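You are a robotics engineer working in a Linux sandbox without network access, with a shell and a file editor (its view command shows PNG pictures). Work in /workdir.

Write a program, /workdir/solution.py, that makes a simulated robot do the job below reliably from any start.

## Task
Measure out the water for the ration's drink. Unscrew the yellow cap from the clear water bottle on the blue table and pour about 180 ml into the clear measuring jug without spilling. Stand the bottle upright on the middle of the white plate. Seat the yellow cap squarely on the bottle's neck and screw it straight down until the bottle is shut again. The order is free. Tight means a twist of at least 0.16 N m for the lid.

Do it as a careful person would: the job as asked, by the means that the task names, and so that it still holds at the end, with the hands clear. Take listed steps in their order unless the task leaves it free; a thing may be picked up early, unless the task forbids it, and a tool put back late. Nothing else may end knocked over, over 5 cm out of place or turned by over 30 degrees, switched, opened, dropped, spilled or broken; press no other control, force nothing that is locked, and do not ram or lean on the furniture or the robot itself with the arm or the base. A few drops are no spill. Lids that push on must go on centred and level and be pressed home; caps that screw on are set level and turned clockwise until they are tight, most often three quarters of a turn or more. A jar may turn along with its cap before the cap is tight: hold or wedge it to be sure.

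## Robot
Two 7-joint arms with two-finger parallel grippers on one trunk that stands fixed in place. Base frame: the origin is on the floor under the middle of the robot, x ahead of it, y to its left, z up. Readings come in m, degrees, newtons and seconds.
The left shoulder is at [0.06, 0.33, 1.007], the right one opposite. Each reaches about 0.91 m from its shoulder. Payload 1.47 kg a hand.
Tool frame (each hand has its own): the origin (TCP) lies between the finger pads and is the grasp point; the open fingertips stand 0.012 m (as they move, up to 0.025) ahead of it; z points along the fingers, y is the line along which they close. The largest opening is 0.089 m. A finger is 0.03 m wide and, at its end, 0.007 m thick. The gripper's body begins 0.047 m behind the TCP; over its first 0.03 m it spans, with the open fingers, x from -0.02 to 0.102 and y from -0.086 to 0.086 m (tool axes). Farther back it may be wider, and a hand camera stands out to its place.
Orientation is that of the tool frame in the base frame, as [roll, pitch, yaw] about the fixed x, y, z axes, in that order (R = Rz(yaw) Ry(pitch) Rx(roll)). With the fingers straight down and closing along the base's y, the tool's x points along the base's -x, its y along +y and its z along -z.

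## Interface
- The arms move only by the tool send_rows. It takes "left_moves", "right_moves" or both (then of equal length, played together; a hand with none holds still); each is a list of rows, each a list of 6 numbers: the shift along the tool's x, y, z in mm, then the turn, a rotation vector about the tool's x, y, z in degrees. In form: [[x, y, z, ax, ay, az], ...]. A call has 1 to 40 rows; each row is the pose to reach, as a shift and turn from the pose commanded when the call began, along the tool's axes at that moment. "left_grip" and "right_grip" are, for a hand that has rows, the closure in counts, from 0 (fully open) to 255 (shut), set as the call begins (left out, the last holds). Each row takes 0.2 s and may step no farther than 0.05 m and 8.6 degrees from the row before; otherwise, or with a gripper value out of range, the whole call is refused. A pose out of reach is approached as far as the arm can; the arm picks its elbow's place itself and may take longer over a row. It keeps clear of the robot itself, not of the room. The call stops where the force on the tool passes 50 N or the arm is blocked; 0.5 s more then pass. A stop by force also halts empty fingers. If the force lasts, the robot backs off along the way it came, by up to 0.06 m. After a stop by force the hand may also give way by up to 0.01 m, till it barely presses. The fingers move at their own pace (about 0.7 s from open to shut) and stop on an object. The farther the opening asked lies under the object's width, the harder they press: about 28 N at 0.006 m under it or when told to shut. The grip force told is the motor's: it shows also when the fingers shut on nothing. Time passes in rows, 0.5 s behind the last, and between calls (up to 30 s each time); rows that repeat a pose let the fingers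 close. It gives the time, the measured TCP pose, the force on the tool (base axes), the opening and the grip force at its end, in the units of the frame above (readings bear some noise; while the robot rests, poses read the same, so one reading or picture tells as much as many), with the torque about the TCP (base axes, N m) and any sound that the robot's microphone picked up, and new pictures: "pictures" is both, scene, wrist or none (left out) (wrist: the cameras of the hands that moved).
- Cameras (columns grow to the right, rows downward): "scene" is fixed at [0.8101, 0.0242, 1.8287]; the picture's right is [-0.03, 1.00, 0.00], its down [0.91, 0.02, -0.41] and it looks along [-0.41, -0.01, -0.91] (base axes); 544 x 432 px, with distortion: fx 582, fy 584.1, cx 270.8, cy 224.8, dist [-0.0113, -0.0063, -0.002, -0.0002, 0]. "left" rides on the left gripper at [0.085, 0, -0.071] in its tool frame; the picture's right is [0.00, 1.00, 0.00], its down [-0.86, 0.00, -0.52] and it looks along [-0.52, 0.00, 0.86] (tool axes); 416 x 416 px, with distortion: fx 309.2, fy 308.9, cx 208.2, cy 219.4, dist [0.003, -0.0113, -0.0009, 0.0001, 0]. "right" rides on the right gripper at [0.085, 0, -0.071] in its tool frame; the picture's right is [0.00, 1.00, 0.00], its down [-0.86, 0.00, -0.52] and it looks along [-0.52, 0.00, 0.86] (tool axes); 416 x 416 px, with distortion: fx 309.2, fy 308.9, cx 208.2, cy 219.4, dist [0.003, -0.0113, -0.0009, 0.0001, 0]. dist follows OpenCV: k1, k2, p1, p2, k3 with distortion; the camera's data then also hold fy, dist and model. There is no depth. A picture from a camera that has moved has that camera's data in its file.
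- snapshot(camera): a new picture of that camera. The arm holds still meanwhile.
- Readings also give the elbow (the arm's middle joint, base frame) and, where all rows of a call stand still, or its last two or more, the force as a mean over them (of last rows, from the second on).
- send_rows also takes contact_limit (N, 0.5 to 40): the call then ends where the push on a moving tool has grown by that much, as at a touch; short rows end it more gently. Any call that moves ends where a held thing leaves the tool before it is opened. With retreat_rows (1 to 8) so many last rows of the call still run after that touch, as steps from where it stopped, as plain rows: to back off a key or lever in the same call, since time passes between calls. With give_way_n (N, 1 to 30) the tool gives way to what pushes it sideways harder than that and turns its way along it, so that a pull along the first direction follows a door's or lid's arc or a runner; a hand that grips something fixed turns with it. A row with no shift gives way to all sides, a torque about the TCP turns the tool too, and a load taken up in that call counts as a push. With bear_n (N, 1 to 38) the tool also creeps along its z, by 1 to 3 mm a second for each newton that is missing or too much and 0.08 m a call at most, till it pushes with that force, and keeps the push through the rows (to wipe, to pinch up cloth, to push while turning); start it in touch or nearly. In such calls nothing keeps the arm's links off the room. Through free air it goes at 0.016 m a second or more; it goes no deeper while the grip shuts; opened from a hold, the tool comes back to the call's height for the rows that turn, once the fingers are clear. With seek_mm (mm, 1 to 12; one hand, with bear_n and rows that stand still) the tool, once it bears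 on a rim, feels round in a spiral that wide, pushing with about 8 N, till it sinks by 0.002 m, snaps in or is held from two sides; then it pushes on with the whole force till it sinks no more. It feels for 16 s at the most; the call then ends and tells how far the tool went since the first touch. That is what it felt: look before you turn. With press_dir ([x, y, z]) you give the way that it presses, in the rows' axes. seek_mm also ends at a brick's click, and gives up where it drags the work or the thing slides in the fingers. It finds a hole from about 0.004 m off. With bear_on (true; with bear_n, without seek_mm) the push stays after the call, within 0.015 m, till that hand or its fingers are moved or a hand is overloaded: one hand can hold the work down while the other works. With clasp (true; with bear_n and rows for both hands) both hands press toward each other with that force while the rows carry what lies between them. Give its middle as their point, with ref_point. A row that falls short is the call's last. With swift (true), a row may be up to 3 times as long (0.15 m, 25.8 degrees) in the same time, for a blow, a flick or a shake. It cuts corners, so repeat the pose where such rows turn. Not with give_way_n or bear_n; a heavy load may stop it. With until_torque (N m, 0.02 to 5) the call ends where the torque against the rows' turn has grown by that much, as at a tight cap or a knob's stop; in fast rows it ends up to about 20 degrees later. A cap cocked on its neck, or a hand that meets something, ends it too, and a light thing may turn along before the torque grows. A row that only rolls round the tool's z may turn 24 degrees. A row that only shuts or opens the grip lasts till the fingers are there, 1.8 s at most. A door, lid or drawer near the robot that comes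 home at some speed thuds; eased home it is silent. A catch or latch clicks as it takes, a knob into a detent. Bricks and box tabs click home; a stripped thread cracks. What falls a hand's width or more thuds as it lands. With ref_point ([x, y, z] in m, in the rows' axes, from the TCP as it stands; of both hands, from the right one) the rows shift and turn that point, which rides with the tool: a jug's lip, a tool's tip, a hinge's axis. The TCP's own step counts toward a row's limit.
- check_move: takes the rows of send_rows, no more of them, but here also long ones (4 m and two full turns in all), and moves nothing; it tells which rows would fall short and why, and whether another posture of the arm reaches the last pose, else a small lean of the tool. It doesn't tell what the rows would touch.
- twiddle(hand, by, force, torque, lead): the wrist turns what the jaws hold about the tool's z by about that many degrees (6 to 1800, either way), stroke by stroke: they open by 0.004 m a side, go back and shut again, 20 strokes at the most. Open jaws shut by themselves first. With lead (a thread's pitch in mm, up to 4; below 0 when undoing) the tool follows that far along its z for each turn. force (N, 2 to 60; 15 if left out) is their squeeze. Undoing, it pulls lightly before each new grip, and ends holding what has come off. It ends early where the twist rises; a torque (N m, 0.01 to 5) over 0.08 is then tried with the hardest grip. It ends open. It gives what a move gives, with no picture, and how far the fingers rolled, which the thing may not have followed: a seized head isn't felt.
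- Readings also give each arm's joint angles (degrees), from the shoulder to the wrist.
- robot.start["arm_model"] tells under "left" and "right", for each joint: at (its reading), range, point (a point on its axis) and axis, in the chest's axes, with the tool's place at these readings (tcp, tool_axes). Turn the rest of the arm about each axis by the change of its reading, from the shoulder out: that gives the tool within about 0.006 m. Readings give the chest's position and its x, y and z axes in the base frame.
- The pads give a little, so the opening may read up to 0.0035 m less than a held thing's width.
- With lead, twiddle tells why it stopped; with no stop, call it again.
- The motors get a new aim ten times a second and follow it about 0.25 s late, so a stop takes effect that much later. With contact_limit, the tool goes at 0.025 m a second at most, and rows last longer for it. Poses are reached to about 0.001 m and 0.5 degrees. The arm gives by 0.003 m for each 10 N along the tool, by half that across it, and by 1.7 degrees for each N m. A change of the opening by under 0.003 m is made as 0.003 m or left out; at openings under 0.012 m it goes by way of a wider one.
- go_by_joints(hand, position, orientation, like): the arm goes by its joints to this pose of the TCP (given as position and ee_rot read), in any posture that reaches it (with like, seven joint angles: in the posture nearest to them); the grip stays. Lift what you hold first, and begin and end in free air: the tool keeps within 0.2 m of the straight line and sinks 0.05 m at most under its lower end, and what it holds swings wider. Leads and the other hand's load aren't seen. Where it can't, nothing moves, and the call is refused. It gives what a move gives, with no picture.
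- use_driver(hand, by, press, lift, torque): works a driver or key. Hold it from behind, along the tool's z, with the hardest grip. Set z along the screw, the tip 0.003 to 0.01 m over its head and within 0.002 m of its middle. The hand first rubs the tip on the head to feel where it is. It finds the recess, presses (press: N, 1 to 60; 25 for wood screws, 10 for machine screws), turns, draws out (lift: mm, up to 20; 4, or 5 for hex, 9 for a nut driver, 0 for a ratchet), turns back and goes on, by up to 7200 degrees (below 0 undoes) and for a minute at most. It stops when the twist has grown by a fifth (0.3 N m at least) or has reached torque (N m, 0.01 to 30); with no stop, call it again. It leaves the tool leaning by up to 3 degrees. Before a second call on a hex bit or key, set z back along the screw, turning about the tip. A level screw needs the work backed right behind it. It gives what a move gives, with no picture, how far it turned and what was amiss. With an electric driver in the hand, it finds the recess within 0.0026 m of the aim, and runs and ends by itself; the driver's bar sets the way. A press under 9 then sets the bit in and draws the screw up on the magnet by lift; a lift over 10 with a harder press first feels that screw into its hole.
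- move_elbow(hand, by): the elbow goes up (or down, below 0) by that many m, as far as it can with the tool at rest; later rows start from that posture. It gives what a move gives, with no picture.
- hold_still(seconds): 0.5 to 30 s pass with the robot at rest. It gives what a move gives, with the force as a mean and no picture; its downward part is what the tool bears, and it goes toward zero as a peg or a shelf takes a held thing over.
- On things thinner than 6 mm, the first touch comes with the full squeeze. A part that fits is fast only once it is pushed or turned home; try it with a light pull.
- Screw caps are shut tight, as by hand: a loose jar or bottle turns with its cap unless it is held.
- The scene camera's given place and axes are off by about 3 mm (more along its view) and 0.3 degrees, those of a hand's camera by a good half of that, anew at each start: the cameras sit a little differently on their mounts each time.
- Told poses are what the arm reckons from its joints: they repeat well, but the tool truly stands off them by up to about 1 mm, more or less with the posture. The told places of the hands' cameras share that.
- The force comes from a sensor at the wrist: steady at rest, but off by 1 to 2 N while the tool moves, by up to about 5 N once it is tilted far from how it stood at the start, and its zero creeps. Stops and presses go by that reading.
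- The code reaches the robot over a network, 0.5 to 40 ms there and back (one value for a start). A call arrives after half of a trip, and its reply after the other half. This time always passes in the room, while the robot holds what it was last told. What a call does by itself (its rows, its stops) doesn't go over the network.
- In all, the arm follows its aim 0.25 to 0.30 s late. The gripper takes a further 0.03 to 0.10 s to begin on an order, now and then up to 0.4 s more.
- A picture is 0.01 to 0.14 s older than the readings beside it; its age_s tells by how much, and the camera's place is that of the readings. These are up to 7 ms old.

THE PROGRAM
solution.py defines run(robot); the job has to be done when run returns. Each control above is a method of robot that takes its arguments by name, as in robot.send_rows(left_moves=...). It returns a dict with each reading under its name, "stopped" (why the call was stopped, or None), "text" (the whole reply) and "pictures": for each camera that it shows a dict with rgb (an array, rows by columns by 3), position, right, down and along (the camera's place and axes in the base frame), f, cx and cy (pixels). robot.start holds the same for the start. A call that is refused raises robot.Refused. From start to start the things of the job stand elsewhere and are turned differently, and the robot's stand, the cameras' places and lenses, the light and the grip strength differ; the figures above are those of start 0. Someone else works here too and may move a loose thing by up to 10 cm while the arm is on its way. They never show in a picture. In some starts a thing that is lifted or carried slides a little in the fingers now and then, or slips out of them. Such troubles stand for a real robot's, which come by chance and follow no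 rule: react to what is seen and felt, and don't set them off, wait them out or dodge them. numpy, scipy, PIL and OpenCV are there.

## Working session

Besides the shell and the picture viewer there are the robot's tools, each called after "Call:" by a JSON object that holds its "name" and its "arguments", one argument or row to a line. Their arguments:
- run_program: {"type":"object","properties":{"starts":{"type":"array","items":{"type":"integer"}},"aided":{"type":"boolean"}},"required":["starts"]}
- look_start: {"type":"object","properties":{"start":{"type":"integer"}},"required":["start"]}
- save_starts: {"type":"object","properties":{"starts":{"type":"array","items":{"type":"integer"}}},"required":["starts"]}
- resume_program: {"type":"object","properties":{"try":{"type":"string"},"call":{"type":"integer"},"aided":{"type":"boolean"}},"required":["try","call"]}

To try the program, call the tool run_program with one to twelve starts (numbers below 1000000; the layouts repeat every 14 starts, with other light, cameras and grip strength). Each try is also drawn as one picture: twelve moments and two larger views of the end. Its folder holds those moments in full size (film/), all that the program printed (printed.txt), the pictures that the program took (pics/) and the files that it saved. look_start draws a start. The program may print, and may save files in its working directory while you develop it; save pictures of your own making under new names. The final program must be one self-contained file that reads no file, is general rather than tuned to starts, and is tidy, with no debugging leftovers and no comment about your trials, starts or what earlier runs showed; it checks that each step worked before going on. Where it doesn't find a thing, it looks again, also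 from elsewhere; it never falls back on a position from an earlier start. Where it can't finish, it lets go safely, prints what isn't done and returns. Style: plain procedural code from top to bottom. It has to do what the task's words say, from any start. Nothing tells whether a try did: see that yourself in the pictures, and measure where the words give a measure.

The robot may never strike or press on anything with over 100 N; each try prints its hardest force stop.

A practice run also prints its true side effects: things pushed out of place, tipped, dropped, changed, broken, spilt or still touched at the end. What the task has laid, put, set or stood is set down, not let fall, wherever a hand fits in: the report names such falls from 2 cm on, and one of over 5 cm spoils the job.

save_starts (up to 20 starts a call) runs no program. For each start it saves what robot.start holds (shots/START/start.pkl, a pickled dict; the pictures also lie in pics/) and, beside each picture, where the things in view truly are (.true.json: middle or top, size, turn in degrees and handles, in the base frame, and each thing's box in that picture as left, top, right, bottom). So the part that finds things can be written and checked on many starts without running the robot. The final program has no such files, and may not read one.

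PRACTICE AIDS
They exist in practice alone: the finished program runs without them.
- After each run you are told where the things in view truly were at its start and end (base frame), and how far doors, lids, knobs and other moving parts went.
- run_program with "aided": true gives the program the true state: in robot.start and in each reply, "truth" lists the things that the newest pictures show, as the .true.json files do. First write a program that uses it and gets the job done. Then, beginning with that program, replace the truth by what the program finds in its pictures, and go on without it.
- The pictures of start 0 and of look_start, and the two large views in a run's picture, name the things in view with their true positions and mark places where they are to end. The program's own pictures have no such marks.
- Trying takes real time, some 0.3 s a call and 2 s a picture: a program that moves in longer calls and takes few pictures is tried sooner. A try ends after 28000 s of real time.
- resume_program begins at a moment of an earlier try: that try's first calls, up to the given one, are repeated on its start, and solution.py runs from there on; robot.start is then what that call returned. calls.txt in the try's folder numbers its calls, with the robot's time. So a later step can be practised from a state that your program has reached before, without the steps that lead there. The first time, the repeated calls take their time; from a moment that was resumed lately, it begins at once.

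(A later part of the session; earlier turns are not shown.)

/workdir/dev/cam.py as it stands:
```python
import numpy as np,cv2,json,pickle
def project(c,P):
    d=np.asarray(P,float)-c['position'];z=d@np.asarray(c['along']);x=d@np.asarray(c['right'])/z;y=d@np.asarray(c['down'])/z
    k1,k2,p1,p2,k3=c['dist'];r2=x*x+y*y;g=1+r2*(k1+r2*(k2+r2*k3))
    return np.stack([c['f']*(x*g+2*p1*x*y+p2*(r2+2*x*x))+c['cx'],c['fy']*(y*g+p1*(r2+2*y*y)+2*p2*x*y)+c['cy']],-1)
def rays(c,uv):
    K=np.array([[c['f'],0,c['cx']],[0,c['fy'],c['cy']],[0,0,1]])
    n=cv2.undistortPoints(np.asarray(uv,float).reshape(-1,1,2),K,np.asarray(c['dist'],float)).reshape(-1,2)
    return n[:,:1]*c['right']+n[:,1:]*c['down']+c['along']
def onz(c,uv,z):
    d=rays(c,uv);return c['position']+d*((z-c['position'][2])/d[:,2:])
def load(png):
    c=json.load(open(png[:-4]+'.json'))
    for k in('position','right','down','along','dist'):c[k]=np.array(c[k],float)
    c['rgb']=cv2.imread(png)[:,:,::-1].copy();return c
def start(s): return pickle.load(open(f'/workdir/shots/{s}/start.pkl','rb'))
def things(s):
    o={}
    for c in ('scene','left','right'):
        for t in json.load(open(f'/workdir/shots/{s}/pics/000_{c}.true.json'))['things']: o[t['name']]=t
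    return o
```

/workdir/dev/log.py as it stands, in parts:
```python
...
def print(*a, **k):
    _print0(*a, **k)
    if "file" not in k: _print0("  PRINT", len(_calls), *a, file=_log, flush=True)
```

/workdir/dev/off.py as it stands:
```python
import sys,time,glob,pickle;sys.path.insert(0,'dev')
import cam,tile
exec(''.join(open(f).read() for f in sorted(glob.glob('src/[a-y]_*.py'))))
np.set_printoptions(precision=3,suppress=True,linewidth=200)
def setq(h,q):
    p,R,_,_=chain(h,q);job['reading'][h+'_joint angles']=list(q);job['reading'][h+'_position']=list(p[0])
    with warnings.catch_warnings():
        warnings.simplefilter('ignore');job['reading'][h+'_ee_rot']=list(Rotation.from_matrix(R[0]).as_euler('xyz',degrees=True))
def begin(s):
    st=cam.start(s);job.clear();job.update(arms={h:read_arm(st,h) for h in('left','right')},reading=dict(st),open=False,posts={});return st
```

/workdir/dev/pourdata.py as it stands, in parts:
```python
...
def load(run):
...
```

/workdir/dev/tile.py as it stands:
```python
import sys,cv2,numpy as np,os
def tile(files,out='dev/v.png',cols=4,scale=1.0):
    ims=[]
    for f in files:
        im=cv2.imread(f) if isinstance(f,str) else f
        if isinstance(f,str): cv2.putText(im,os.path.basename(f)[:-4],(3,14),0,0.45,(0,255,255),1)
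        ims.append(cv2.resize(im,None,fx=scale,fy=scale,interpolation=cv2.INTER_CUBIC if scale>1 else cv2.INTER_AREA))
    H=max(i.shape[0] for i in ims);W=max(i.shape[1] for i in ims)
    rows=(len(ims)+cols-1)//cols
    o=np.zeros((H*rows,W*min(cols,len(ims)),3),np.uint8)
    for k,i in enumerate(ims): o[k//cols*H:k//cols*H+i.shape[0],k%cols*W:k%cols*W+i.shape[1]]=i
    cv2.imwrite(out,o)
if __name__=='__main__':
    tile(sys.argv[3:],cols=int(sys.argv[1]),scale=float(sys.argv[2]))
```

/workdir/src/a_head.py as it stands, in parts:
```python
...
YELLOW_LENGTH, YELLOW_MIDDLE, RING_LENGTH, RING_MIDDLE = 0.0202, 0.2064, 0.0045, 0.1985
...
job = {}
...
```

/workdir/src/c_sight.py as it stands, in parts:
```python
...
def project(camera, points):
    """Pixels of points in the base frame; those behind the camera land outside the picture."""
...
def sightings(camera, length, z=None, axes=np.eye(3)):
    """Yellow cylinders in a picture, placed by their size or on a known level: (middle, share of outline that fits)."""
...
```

Call:
{"name": "run_program", "arguments": {
  "starts": [4,10,12,2],
  "aided": true
}}

```text
start 4: the program ran to its end; ended at 317 s after 191 calls; force stops 0; side effects: none; picture: runs/028_start4/film.png
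truly, at the start (base frame, m): water bottle middle [0.59, 0.045, 0.856], turned -149.0 degrees; measuring jug middle [0.434, 0.315, 0.822], turned -11.0 degrees; side plate middle [0.735, -0.231, 0.76], turned -131.0 degrees; lid middle [0.59, 0.045, 0.96], turned -149.0 degrees
truly, at the end (base frame, m): water bottle middle [0.742, -0.228, 0.863], turned 173.0 degrees; measuring jug middle [0.434, 0.315, 0.822], turned -11.0 degrees; side plate middle [0.735, -0.231, 0.76], turned -131.0 degrees; lid middle [0.742, -0.228, 0.966], turned 13.0 degrees
truly, parts that move: dial turns from 0 (shut) to 355 (open) degrees: 0 at the start, 0 to 0 on the way, 0 at the end; kitchen scale tare button slides from 0 (shut) to 2 (open) mm: -0 at the start, -0 to -0 on the way, -0 at the end
By the bottle's weight, the jug holds 183 ml.
The water is measured out, and the shut bottle stands on the plate.
calls 191 time 317.2

start 10: the program ran to its end; ended at 328 s after 196 calls; force stops 0; side effects: none; picture: runs/028_start10/film.png
truly, at the start (base frame, m): water bottle middle [0.571, 0.083, 0.856], turned -153.0 degrees; measuring jug middle [0.477, 0.4, 0.822], turned -41.0 degrees; side plate middle [0.774, -0.299, 0.76], turned -44.0 degrees; lid middle [0.571, 0.083, 0.96], turned -153.0 degrees
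truly, at the end (base frame, m): water bottle middle [0.786, -0.295, 0.863], turned 167.0 degrees; measuring jug middle [0.477, 0.4, 0.822], turned -41.0 degrees; side plate middle [0.774, -0.299, 0.76], turned -44.0 degrees; lid middle [0.786, -0.295, 0.966], turned -8.0 degrees
truly, parts that move: dial turns from 0 (shut) to 355 (open) degrees: 0 at the start, 0 to 0 on the way, 0 at the end; kitchen scale tare button slides from 0 (shut) to 2 (open) mm: -0 at the start, -0 to -0 on the way, -0 at the end
By the bottle's weight, the jug holds 180 ml.
The water is measured out, and the shut bottle stands on the plate.
calls 196 time 328.0

start 12: the program ran to its end; ended at 306 s after 184 calls; force stops 0; side effects: none; picture: runs/028_start12/film.png
truly, at the start (base frame, m): water bottle middle [0.559, 0.013, 0.856], turned 20.0 degrees; measuring jug middle [0.507, 0.247, 0.822], turned 36.0 degrees; side plate middle [0.722, -0.235, 0.76], turned 47.0 degrees; lid middle [0.559, 0.013, 0.96], turned 20.0 degrees
truly, at the end (base frame, m): water bottle middle [0.726, -0.23, 0.863], turned -37.0 degrees; measuring jug middle [0.507, 0.247, 0.822], turned 36.0 degrees; side plate middle [0.722, -0.235, 0.76], turned 47.0 degrees; lid middle [0.726, -0.23, 0.966], turned -156.0 degrees
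truly, parts that move: dial turns from 0 (shut) to 355 (open) degrees: 0 at the start, 0 to 0 on the way, 0 at the end
By the bottle's weight, the jug holds 180 ml.
The water is measured out, and the shut bottle stands on the plate.
calls 184 time 305.7

start 2: the program ran to its end; ended at 326 s after 204 calls; force stops 0; side effects: none; picture: runs/028_start2/film.png
truly, at the start (base frame, m): water bottle middle [0.443, -0.014, 0.856], turned -136.0 degrees; measuring jug middle [0.425, 0.318, 0.822], turned -84.0 degrees; side plate middle [0.749, -0.243, 0.76], turned 143.0 degrees; lid middle [0.443, -0.014, 0.96], turned -136.0 degrees
truly, at the end (base frame, m): water bottle middle [0.754, -0.242, 0.863], turned -168.0 degrees; measuring jug middle [0.425, 0.318, 0.822], turned -84.0 degrees; side plate middle [0.749, -0.243, 0.76], turned 143.0 degrees; lid middle [0.754, -0.242, 0.966], turned 12.0 degrees; dial middle [0.587, 0.375, 0.798], turned to 0.0 degrees (shut 0.0, open 355.0)
truly, parts that move: dial turns from 0 (shut) to 355 (open) degrees: 0 at the start, 0 to 0 on the way, 0 at the end; kitchen scale tare button slides from 0 (shut) to 2 (open) mm: -0 at the start, -0 to -0 on the way, -0 at the end
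By the bottle's weight, the jug holds 171 ml.
Trouble: the left hand has no free way to its next place.
Trouble: the left hand has no free way to its next place.
Trouble: the left hand has no free way to its next place.
Not done: standing the bottle on the plate.
calls 204 time 325.9
```

```bash
cd /workdir && for s in 4 10 12 2; do echo "== $s"; grep -n "!!" runs/028_start$s/log.txt; sed -n '/^measure_out/,$p' runs/028_start$s/log.txt | grep -v "^find_jug\|^take_b\|^stand_for" | cut -c1-190; done
```

```text
== 4
measure_out 43-151 t 225.6 
    ~ true water bottle inhand [18.  1.  7.  0.] call 155
centre_over_neck 151 bottle err [-0.6  1.   1.5] 0.88 1.00
   call 159 send_rows left t 240.3 STOP stopped in row 19 (left hand): touch  [0.5925, 0.0587, 0.9774] [0.0, -0.4, 0.3] [0.02, 0.01, 0.0] 0.0312 None
seat_cap 151-164 t 246.7 
   call 165 twiddle left t 273.6 STOP the twist at the wrist rose to the torque asked for  [0.5927, 0.0586, 0.9719] [-0.2, -0.2, -0.2] [0.04, -0.03, 0.0] 0.046 245.0
   call 170 send_rows left t 282.0 STOP stopped in row 15 (left hand): touch  [0.5925, 0.0589, 0.9907] [0.0, -0.5, 0.1] [0.03, -0.01, 0.0] 0.0 None
feel_cap_top 167-172 t 284.3 0.9657
shut_bottle 151-174 t 286.5 
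watch 174-182 t 296.0 
    ~ true lid at [593.  58. 960.   0.] call 183
find_plate 182 plate err [ 0.4 -0.4 -1.3] 0.87
carry 183-184 t 302.1  L [ -1  27  24  54  12  85 125] R [  38   46  -47  115  149   83 -138]
    ~ true lid at [ 741. -228. 1027.    0.] call 185
find_plate 184 plate err [ 0.4 -0.4 -1.3] 0.80
   call 187 send_rows right t 311.9 STOP stopped in row 4 (right hand): touch  [0.7358, -0.2315, 0.8447] [0.1, 0.1, 0.6] [-0.01, 0.07, -0.02] 0.0589 None
set_down 185-189 t 317.2 
    ~ true water bottle at [ 742. -228.  863.    0.] call 190
    ~ true lid at [ 742. -228.  966.    0.] call 190
find_bottle 189 bottle err [-3.  -0.3  0.1] 1.00
find_plate 190 plate err [-1.6  1.6 -1.3] 0.75
stand_on_plate 174-191 t 317.2 
  PRINT 191 The water is measured out, and the shut bottle stands on the plate.
  PRINT 191 calls 191 time 317.2
== 10
measure_out 48-152 t 228.1 
    ~ true water bottle inhand [18. -0.  7. -0.] call 156
    ~ true lid inhand [ 1. -0.  8.  1.] call 156
centre_over_neck 152 bottle err [-0.1  0.3  0.1] 1.00 1.00/0.54
   call 160 send_rows left t 244.4 STOP stopped in row 24 (left hand): touch  [0.5768, 0.0903, 0.9711] [-0.4, -0.2, 0.3] [-0.03, -0.07, 0.0] 0.0307 None
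seat_cap 152-165 t 250.6 
   call 166 twiddle left t 277.5 STOP the twist at the wrist rose to the torque asked for  [0.5763, 0.0901, 0.9717] [-0.4, -0.2, 0.1] [0.04, -0.05, -0.01] 0.0461 228.0
   call 171 send_rows left t 285.8 STOP stopped in row 14 (left hand): touch  [0.5775, 0.0903, 0.991] [-0.6, 0.1, 0.7] [0.02, -0.04, 0.0] 0.0 None
feel_cap_top 168-173 t 288.5 0.966
shut_bottle 152-175 t 290.8 
watch 175-187 t 305.1 
    ~ true lid at [577.  90. 960.   0.] call 188
find_plate 187 plate err [ 5.7 -1.2 -0.7] 0.86
carry 188-189 t 312.8  L [-12  -8  42  82  12  77 166] R [  31   52  -48  106  152   80 -134]
    ~ true lid at [ 784. -297. 1026.    1.] call 190
find_plate 189 plate err [ 3.7 -1.2 -0.7] 0.75
   call 192 send_rows right t 322.6 STOP stopped in row 4 (right hand): touch  [0.7796, -0.3001, 0.8459] [1.3, 1.1, 1.3] [-0.06, 0.13, -0.03] 0.0589 None
set_down 190-194 t 328.0 
    ~ true water bottle at [ 786. -295.  863.    0.] call 195
    ~ true lid at [ 786. -295.  966.    0.] call 195
find_bottle 194 bottle err [-0.3 -2.3 -0.2] 1.00
find_plate 195 plate err [ 1.7 -3.2 -0.7] 0.77
stand_on_plate 175-196 t 328.0 
  PRINT 196 The water is measured out, and the shut bottle stands on the plate.
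  PRINT 196 calls 196 time 328.0
== 12
measure_out 39-144 t 214.5 
    ~ true water bottle inhand [18. -0.  7.  0.] call 148
centre_over_neck 144 bottle err [-0.8 -0.7 -0.2] 1.00 0.74
   call 152 send_rows left t 229.6 STOP stopped in row 21 (left hand): touch  [0.5594, 0.0224, 0.9745] [-0.5, 0.4, 0.7] [0.01, 0.08, 0.0] 0.0308 None
seat_cap 144-157 t 235.7 
   call 158 twiddle left t 262.3 STOP the twist at the wrist rose to the torque asked for  [0.5591, 0.0216, 0.9713] [-0.4, 0.1, 0.0] [-0.01, -0.06, -0.01] 0.0461 246.0
   call 163 send_rows left t 270.9 STOP stopped in row 14 (left hand): touch  [0.5599, 0.0223, 0.99] [-0.6, -0.1, 0.5] [0.05, -0.05, 0.0] 0.0 None
feel_cap_top 160-165 t 273.3 0.965
shut_bottle 144-167 t 275.6 
watch 167-175 t 285.1 
    ~ true lid at [560.  23. 960.   0.] call 176
find_plate 175 plate err [-2.2  0.1 -1.6] 0.89
carry 176-177 t 290.8  L [  5  22  12  61  19  83 121] R [  26   38  -33  117  142   78 -146]
    ~ true lid at [ 726. -230. 1025.    0.] call 178
find_plate 177 plate err [-2.2  2.1 -1.6] 0.85
   call 180 send_rows right t 300.4 STOP stopped in row 2 (right hand): touch  [0.7205, -0.2347, 0.8452] [1.4, -4.1, 1.4] [-0.09, 0.03, 0.57] 0.0588 None
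set_down 178-182 t 305.7 
    ~ true water bottle at [ 726. -230.  863.    0.] call 183
    ~ true lid at [ 726. -230.  966.    0.] call 183
find_bottle 182 bottle err [-2.9 -2.3 -0.5] 1.00
find_plate 183 plate err [ 1.8  0.1 -1.6] 0.73
stand_on_plate 167-184 t 305.7 
  PRINT 184 The water is measured out, and the shut bottle stands on the plate.
  PRINT 184 calls 184 time 305.7
== 2
measure_out 39-144 t 214.4 
    ~ true water bottle inhand [18.  0.  5. -0.] call 148
centre_over_neck 144 bottle err [ 0.  -1.   1.5] 1.00 1.00
   call 152 send_rows left t 230.7 STOP stopped in row 21 (left hand): touch  [0.4403, -0.0116, 0.9748] [-0.1, 0.9, 0.3] [-0.03, 0.03, 0.0] 0.0312 None
seat_cap 144-157 t 236.7 
   call 158 twiddle left t 263.1 STOP the twist at the wrist rose to the torque asked for  [0.4404, -0.0105, 0.972] [0.3, 0.2, -0.3] [-0.02, 0.04, -0.01] 0.0472 241.0
   call 163 send_rows left t 271.1 STOP stopped in row 14 (left hand): touch  [0.4404, -0.0118, 0.9909] [0.1, 0.1, 0.5] [0.01, 0.03, -0.01] 0.0 None
feel_cap_top 160-165 t 273.5 0.9659
shut_bottle 144-167 t 275.8 
watch 167-171 t 279.9 
    ~ true lid at [440. -12. 960.   0.] call 172
find_plate 171 plate err [ 2.7 -2.  -0.8] 0.86
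carry 172-173 t 286.7  L [  38   15   27   73  -28   76 -129] R [ -46   59   50   94   79   47 -143]
    ~ true lid at [ 755. -241. 1026.    0.] call 174
find_plate 173 plate err [-1.3  0.  -0.8] 0.75
   call 176 send_rows right t 296.6 STOP stopped in row 4 (right hand): touch  [0.7516, -0.2461, 0.8456] [-0.5, -0.5, 0.6] [-0.01, -0.08, 0.04] 0.0588 None
set_down 174-178 t 301.6 
    ~ true water bottle at [ 754. -242.  863.    0.] call 179
    ~ true lid at [ 754. -242.  966.    0.] call 179
  PRINT 180 Trouble: the left hand has no free way to its next place.
find_bottle 182 bottle err [-0.6  0.6  0. ] 0.44 0.96 1.00 0.92
recover 180-184 t 308.5 
watch 184-186 t 310.1 
find_plate 186 plate err [-1.3  0.  -0.8] 0.83
find_bottle 190 bottle err [-0.8  1.8  0.4] 1.00 0.92
watch 193-195 t 316.1 
  PRINT 200 Trouble: the left hand has no free way to its next place.
  PRINT 204 Trouble: the left hand has no free way to its next place.
recover 204-204 t 325.9 
  PRINT 204 Not done: standing the bottle on the plate.
  PRINT 204 calls 204 time 325.9
```

```bash
cd /workdir && python3 - <<'E'
import pickle,numpy as np
for s,(a,b) in {4:(158,166),2:(151,159)}.items():
    c=pickle.load(open(f'runs/028_start{s}/calls.pkl','rb'))
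    for i in range(a,b):
        n,k,r=c[i];print(i+1,n,{x:y for x,y in k.items() if 'moves' not in x},r['left_position'],r['left_contact_force'],r['left_opening'])
c=pickle.load(open(f'runs/028_start2/calls.pkl','rb'))
for i in range(176,204):
    n,k,r=c[i];print(i+1,n,k.get('camera') or k.get('hand') or list(k)[0],r.get('left_position'),r.get('right_position'),np.round(r.get('right_joint angles',[])),r.get('stopped'))
E
ls runs/028_start2/pics/*.png | tail -14 | tr '\n' ' '; python3 dev/tile.py 4 0.9 $(ls runs/028_start2/pics/*.png | tail -15 | head -12)
```

```text
159 send_rows {'contact_limit': 4} [0.5925, 0.0587, 0.9774] [0.0, -0.4, 0.3] 0.0312
160 send_rows {'bear_n': 5} [0.5928, 0.0588, 0.9773] [-0.5, -0.5, 5.4] 0.0312
161 send_rows {'left_grip': 134} [0.5927, 0.0587, 0.9774] [-0.2, -0.3, -0.3] 0.0422
162 send_rows {} [0.5923, 0.0598, 0.9735] [-0.1, 0.2, -0.2] 0.0422
163 send_rows {'left_grip': 255} [0.5925, 0.0594, 0.9736] [0.3, 0.0, -0.4] 0.0312
164 send_rows {'bear_n': 5} [0.593, 0.0589, 0.9734] [-1.3, 1.0, 6.3] 0.0312
165 twiddle {'hand': 'left', 'by': 720, 'force': 30, 'lead': 3.0, 'torque': 0.24} [0.5927, 0.0586, 0.9719] [-0.2, -0.2, -0.2] 0.046
166 send_rows {'left_grip': 83} [0.5927, 0.0586, 0.9719] [-0.2, -0.3, -0.3] 0.06
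152 send_rows {'contact_limit': 4} [0.4403, -0.0116, 0.9748] [-0.1, 0.9, 0.3] 0.0312
153 send_rows {'bear_n': 5} [0.4405, -0.0118, 0.9748] [-0.5, 1.0, 4.5] 0.0312
154 send_rows {'left_grip': 134} [0.4404, -0.0116, 0.9748] [0.4, 0.0, -0.3] 0.042
155 send_rows {} [0.4404, -0.0117, 0.9749] [0.2, 0.1, -0.3] 0.042
156 send_rows {'left_grip': 255} [0.4404, -0.0117, 0.9749] [0.2, 0.0, -0.1] 0.0312
157 send_rows {'bear_n': 5} [0.4405, -0.0119, 0.9749] [-0.9, 1.2, 6.1] 0.0312
158 twiddle {'hand': 'left', 'by': 720, 'force': 30, 'lead': 3.0, 'torque': 0.24} [0.4404, -0.0105, 0.972] [0.3, 0.2, -0.3] 0.0472
159 send_rows {'left_grip': 83} [0.4404, -0.0105, 0.9719] [0.2, 0.3, -0.1] 0.06
177 send_rows right_moves [0.4293, -0.1598, 1.185] [0.7516, -0.2461, 0.8456] [ -44.   66.   47.   90.   77.   48. -147.] None
178 send_rows right_moves [0.4294, -0.1597, 1.185] [0.6692, -0.3716, 0.9161] [ -64.   49.   46.  106.   72.   61. -141.] None
179 snapshot right None None [] None
180 snapshot left None None [] None
181 send_rows right_moves [0.4293, -0.1598, 1.185] [0.6696, -0.3716, 0.916] [ -64.   50.   46.  105.   72.   61. -141.] None
182 send_rows right_moves [0.4294, -0.1598, 1.185] [0.5879, -0.4983, 1.0494] [ -81.   32.   45.  105.   68.   83. -126.] None
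183 snapshot right None None [] None
184 snapshot left None None [] None
185 go_by_joints left [0.4294, -0.1588, 1.1838] [0.5879, -0.4981, 1.049] [ -81.   32.   45.  105.   68.   83. -126.] None
186 go_by_joints left [0.4294, -0.1573, 1.1839] [0.5879, -0.4982, 1.0491] [ -81.   32.   45.  105.   68.   83. -126.] None
187 snapshot left None None [] None
188 send_rows right_moves [0.4294, -0.1574, 1.1838] [0.5879, -0.4982, 1.0491] [ -81.   32.   45.  105.   68.   83. -126.] None
189 go_by_joints right [0.429, -0.1572, 1.1838] [0.6361, -0.4367, 1.0516] [ -74.   32.   48.  105.   72.   75. -127.] None
190 go_by_joints right [0.4289, -0.1571, 1.1837] [0.672, -0.3673, 1.056] [ -69.   34.   54.  106.   76.   64. -127.] None
191 snapshot right None None [] None
192 snapshot left None None [] None
193 snapshot left None None [] None
194 go_by_joints left [0.4897, 0.1051, 1.1943] [0.6725, -0.3669, 1.0556] [ -69.   34.   54.  106.   76.   64. -127.] None
195 go_by_joints left [0.4156, 0.3242, 1.1865] [0.6722, -0.3675, 1.0557] [ -69.   34.   54.  106.   76.   64. -127.] None
196 snapshot left None None [] None
197 send_rows right_moves [0.4158, 0.3237, 1.1863] [0.6723, -0.3666, 0.917] [ -63.   50.   46.  105.   72.   61. -141.] None
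198 snapshot right None None [] None
199 snapshot left None None [] None
200 snapshot left None None [] None
201 send_rows right_moves [0.4158, 0.3237, 1.1863] [0.6721, -0.3665, 0.9172] [ -63.   50.   46.  105.   72.   61. -141.] None
202 send_rows right_moves [0.4158, 0.3237, 1.1863] [0.5909, -0.4928, 1.0488] [ -81.   32.   46.  105.   68.   82. -126.] None
203 snapshot right None None [] None
204 snapshot left None None [] None
runs/028_start2/pics/208_right.png runs/028_start2/pics/209_left.png runs/028_start2/pics/212_right.png runs/028_start2/pics/213_left.png runs/028_start2/pics/216_left.png runs/028_start2/pics/221_right.png runs/028_start2/pics/222_left.png runs/028_start2/pics/223_left.png runs/028_start2/pics/226_left.png runs/028_start2/pics/228_right.png runs/028_start2/pics/229_left.png runs/028_start2/pics/230_left.png runs/028_start2/pics/233_right.png runs/028_start2/pics/234_left.png 
```

View /workdir/dev/v.png

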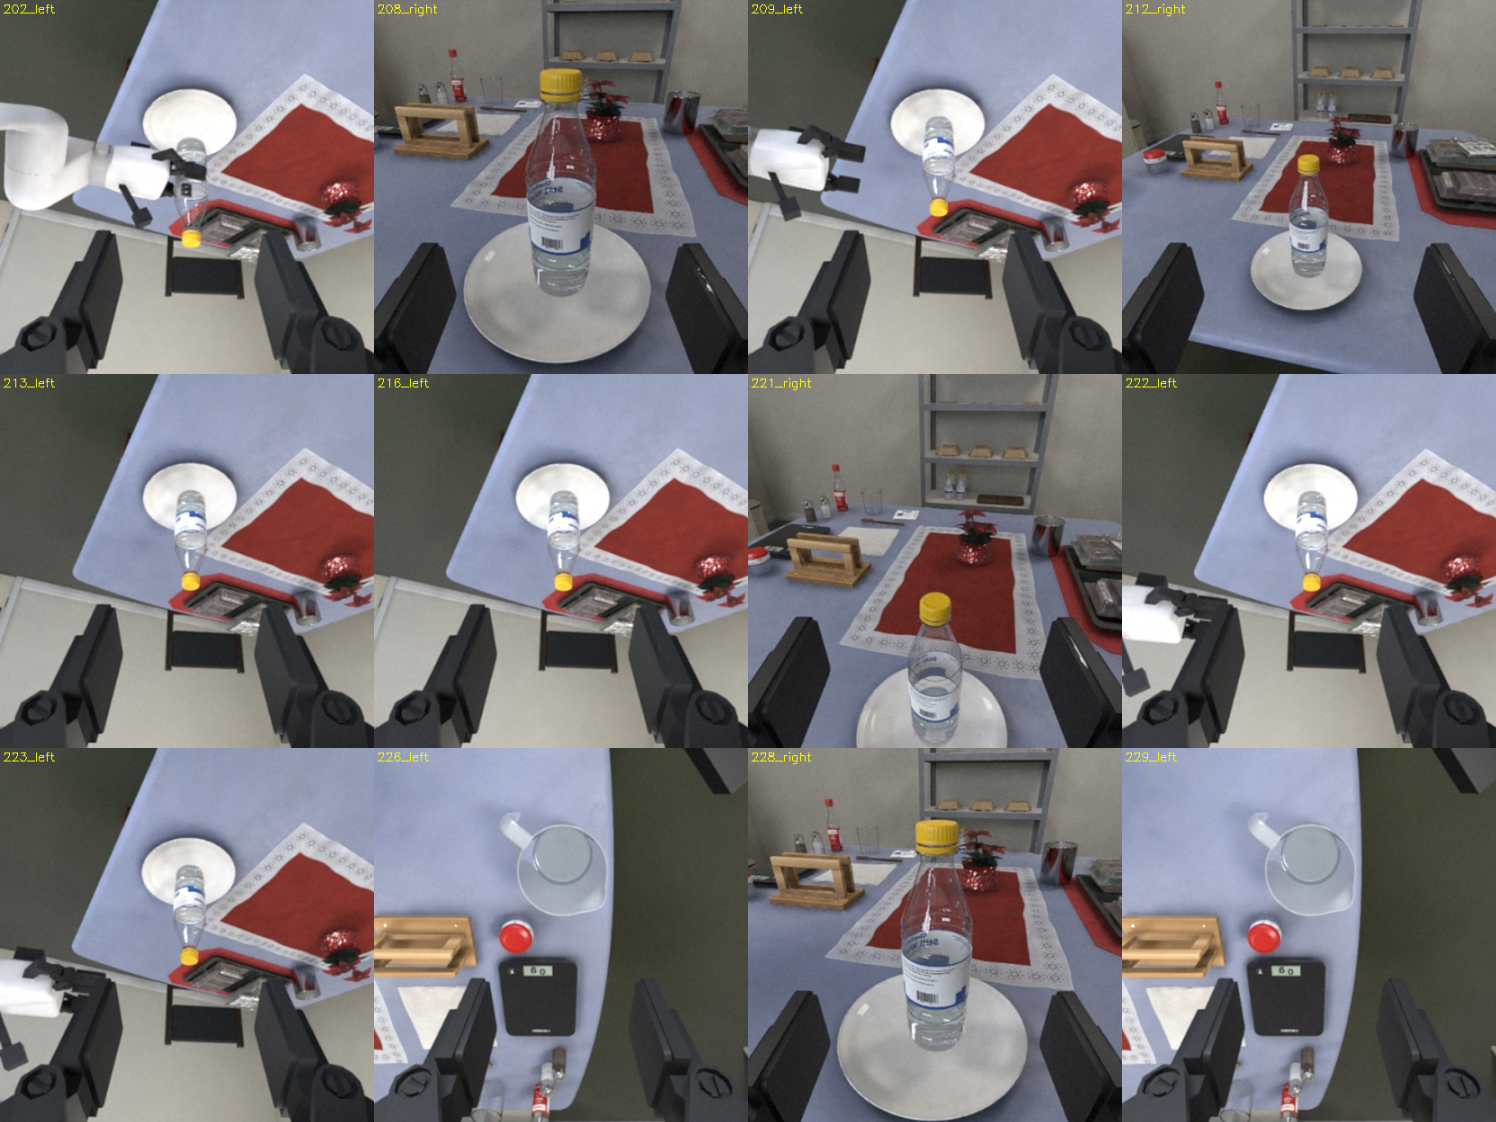

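```bash
cd /workdir && cat > dev/t20.py <<'E'
exec(open('dev/off.py').read())
begin(0);job['table']=0.7495
mid=np.array([0.754,-0.242,0.7565+YELLOW_MIDDLE])
ims=[]
for f in ['208_right','209_left','228_right','221_right']:
    c=cam.load(f'runs/028_start2/pics/{f}.png')
    print(f,[((1000*(m-mid)).round(1),round(float(q),2)) for m,q in sightings(c,YELLOW_LENGTH)], c['position'])
    fine = cv2.resize(cv2.GaussianBlur(c["rgb"].astype(np.float32), (0, 0), 0.6), None, fx=2, fy=2)
    red, green, blue = fine.transpose(2, 0, 1)
    mask = np.uint8((red + green - 2 * blue > 0.25 * (red + green + 60)) & (green - blue > 0.6 * (red - blue)))
    u,v=(2*project(c,mid)).astype(int)
    im=cv2.resize(c['rgb'],None,fx=2,fy=2)[:,:,::-1].copy()
    im2=im.copy();im2[mask>0]=(255,0,255)
    pad=lambda a:cv2.resize(cv2.copyMakeBorder(a,200,200,200,200,0)[v+100:v+300,u+100:u+300],None,fx=1.7,fy=1.7)
    ims.append(np.vstack([pad(im),pad(im2)]))
cv2.imwrite('dev/v.png',np.hstack(ims))
E
python3 dev/t20.py
```

```text
208_right [(array([-16.8, -28.7,   6. ]), 0.44)] [ 0.631 -0.431  1.001]
209_left [(array([-10. ,   2.7,   5.3]), 0.96)] [ 0.325 -0.132  1.207]
228_right [(array([-15.6, -27.7,   5.6]), 0.5)] [ 0.634 -0.427  1.002]
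221_right [(array([-1.7,  0.9,  2. ]), 1.0)] [ 0.634 -0.427  1.141]
```

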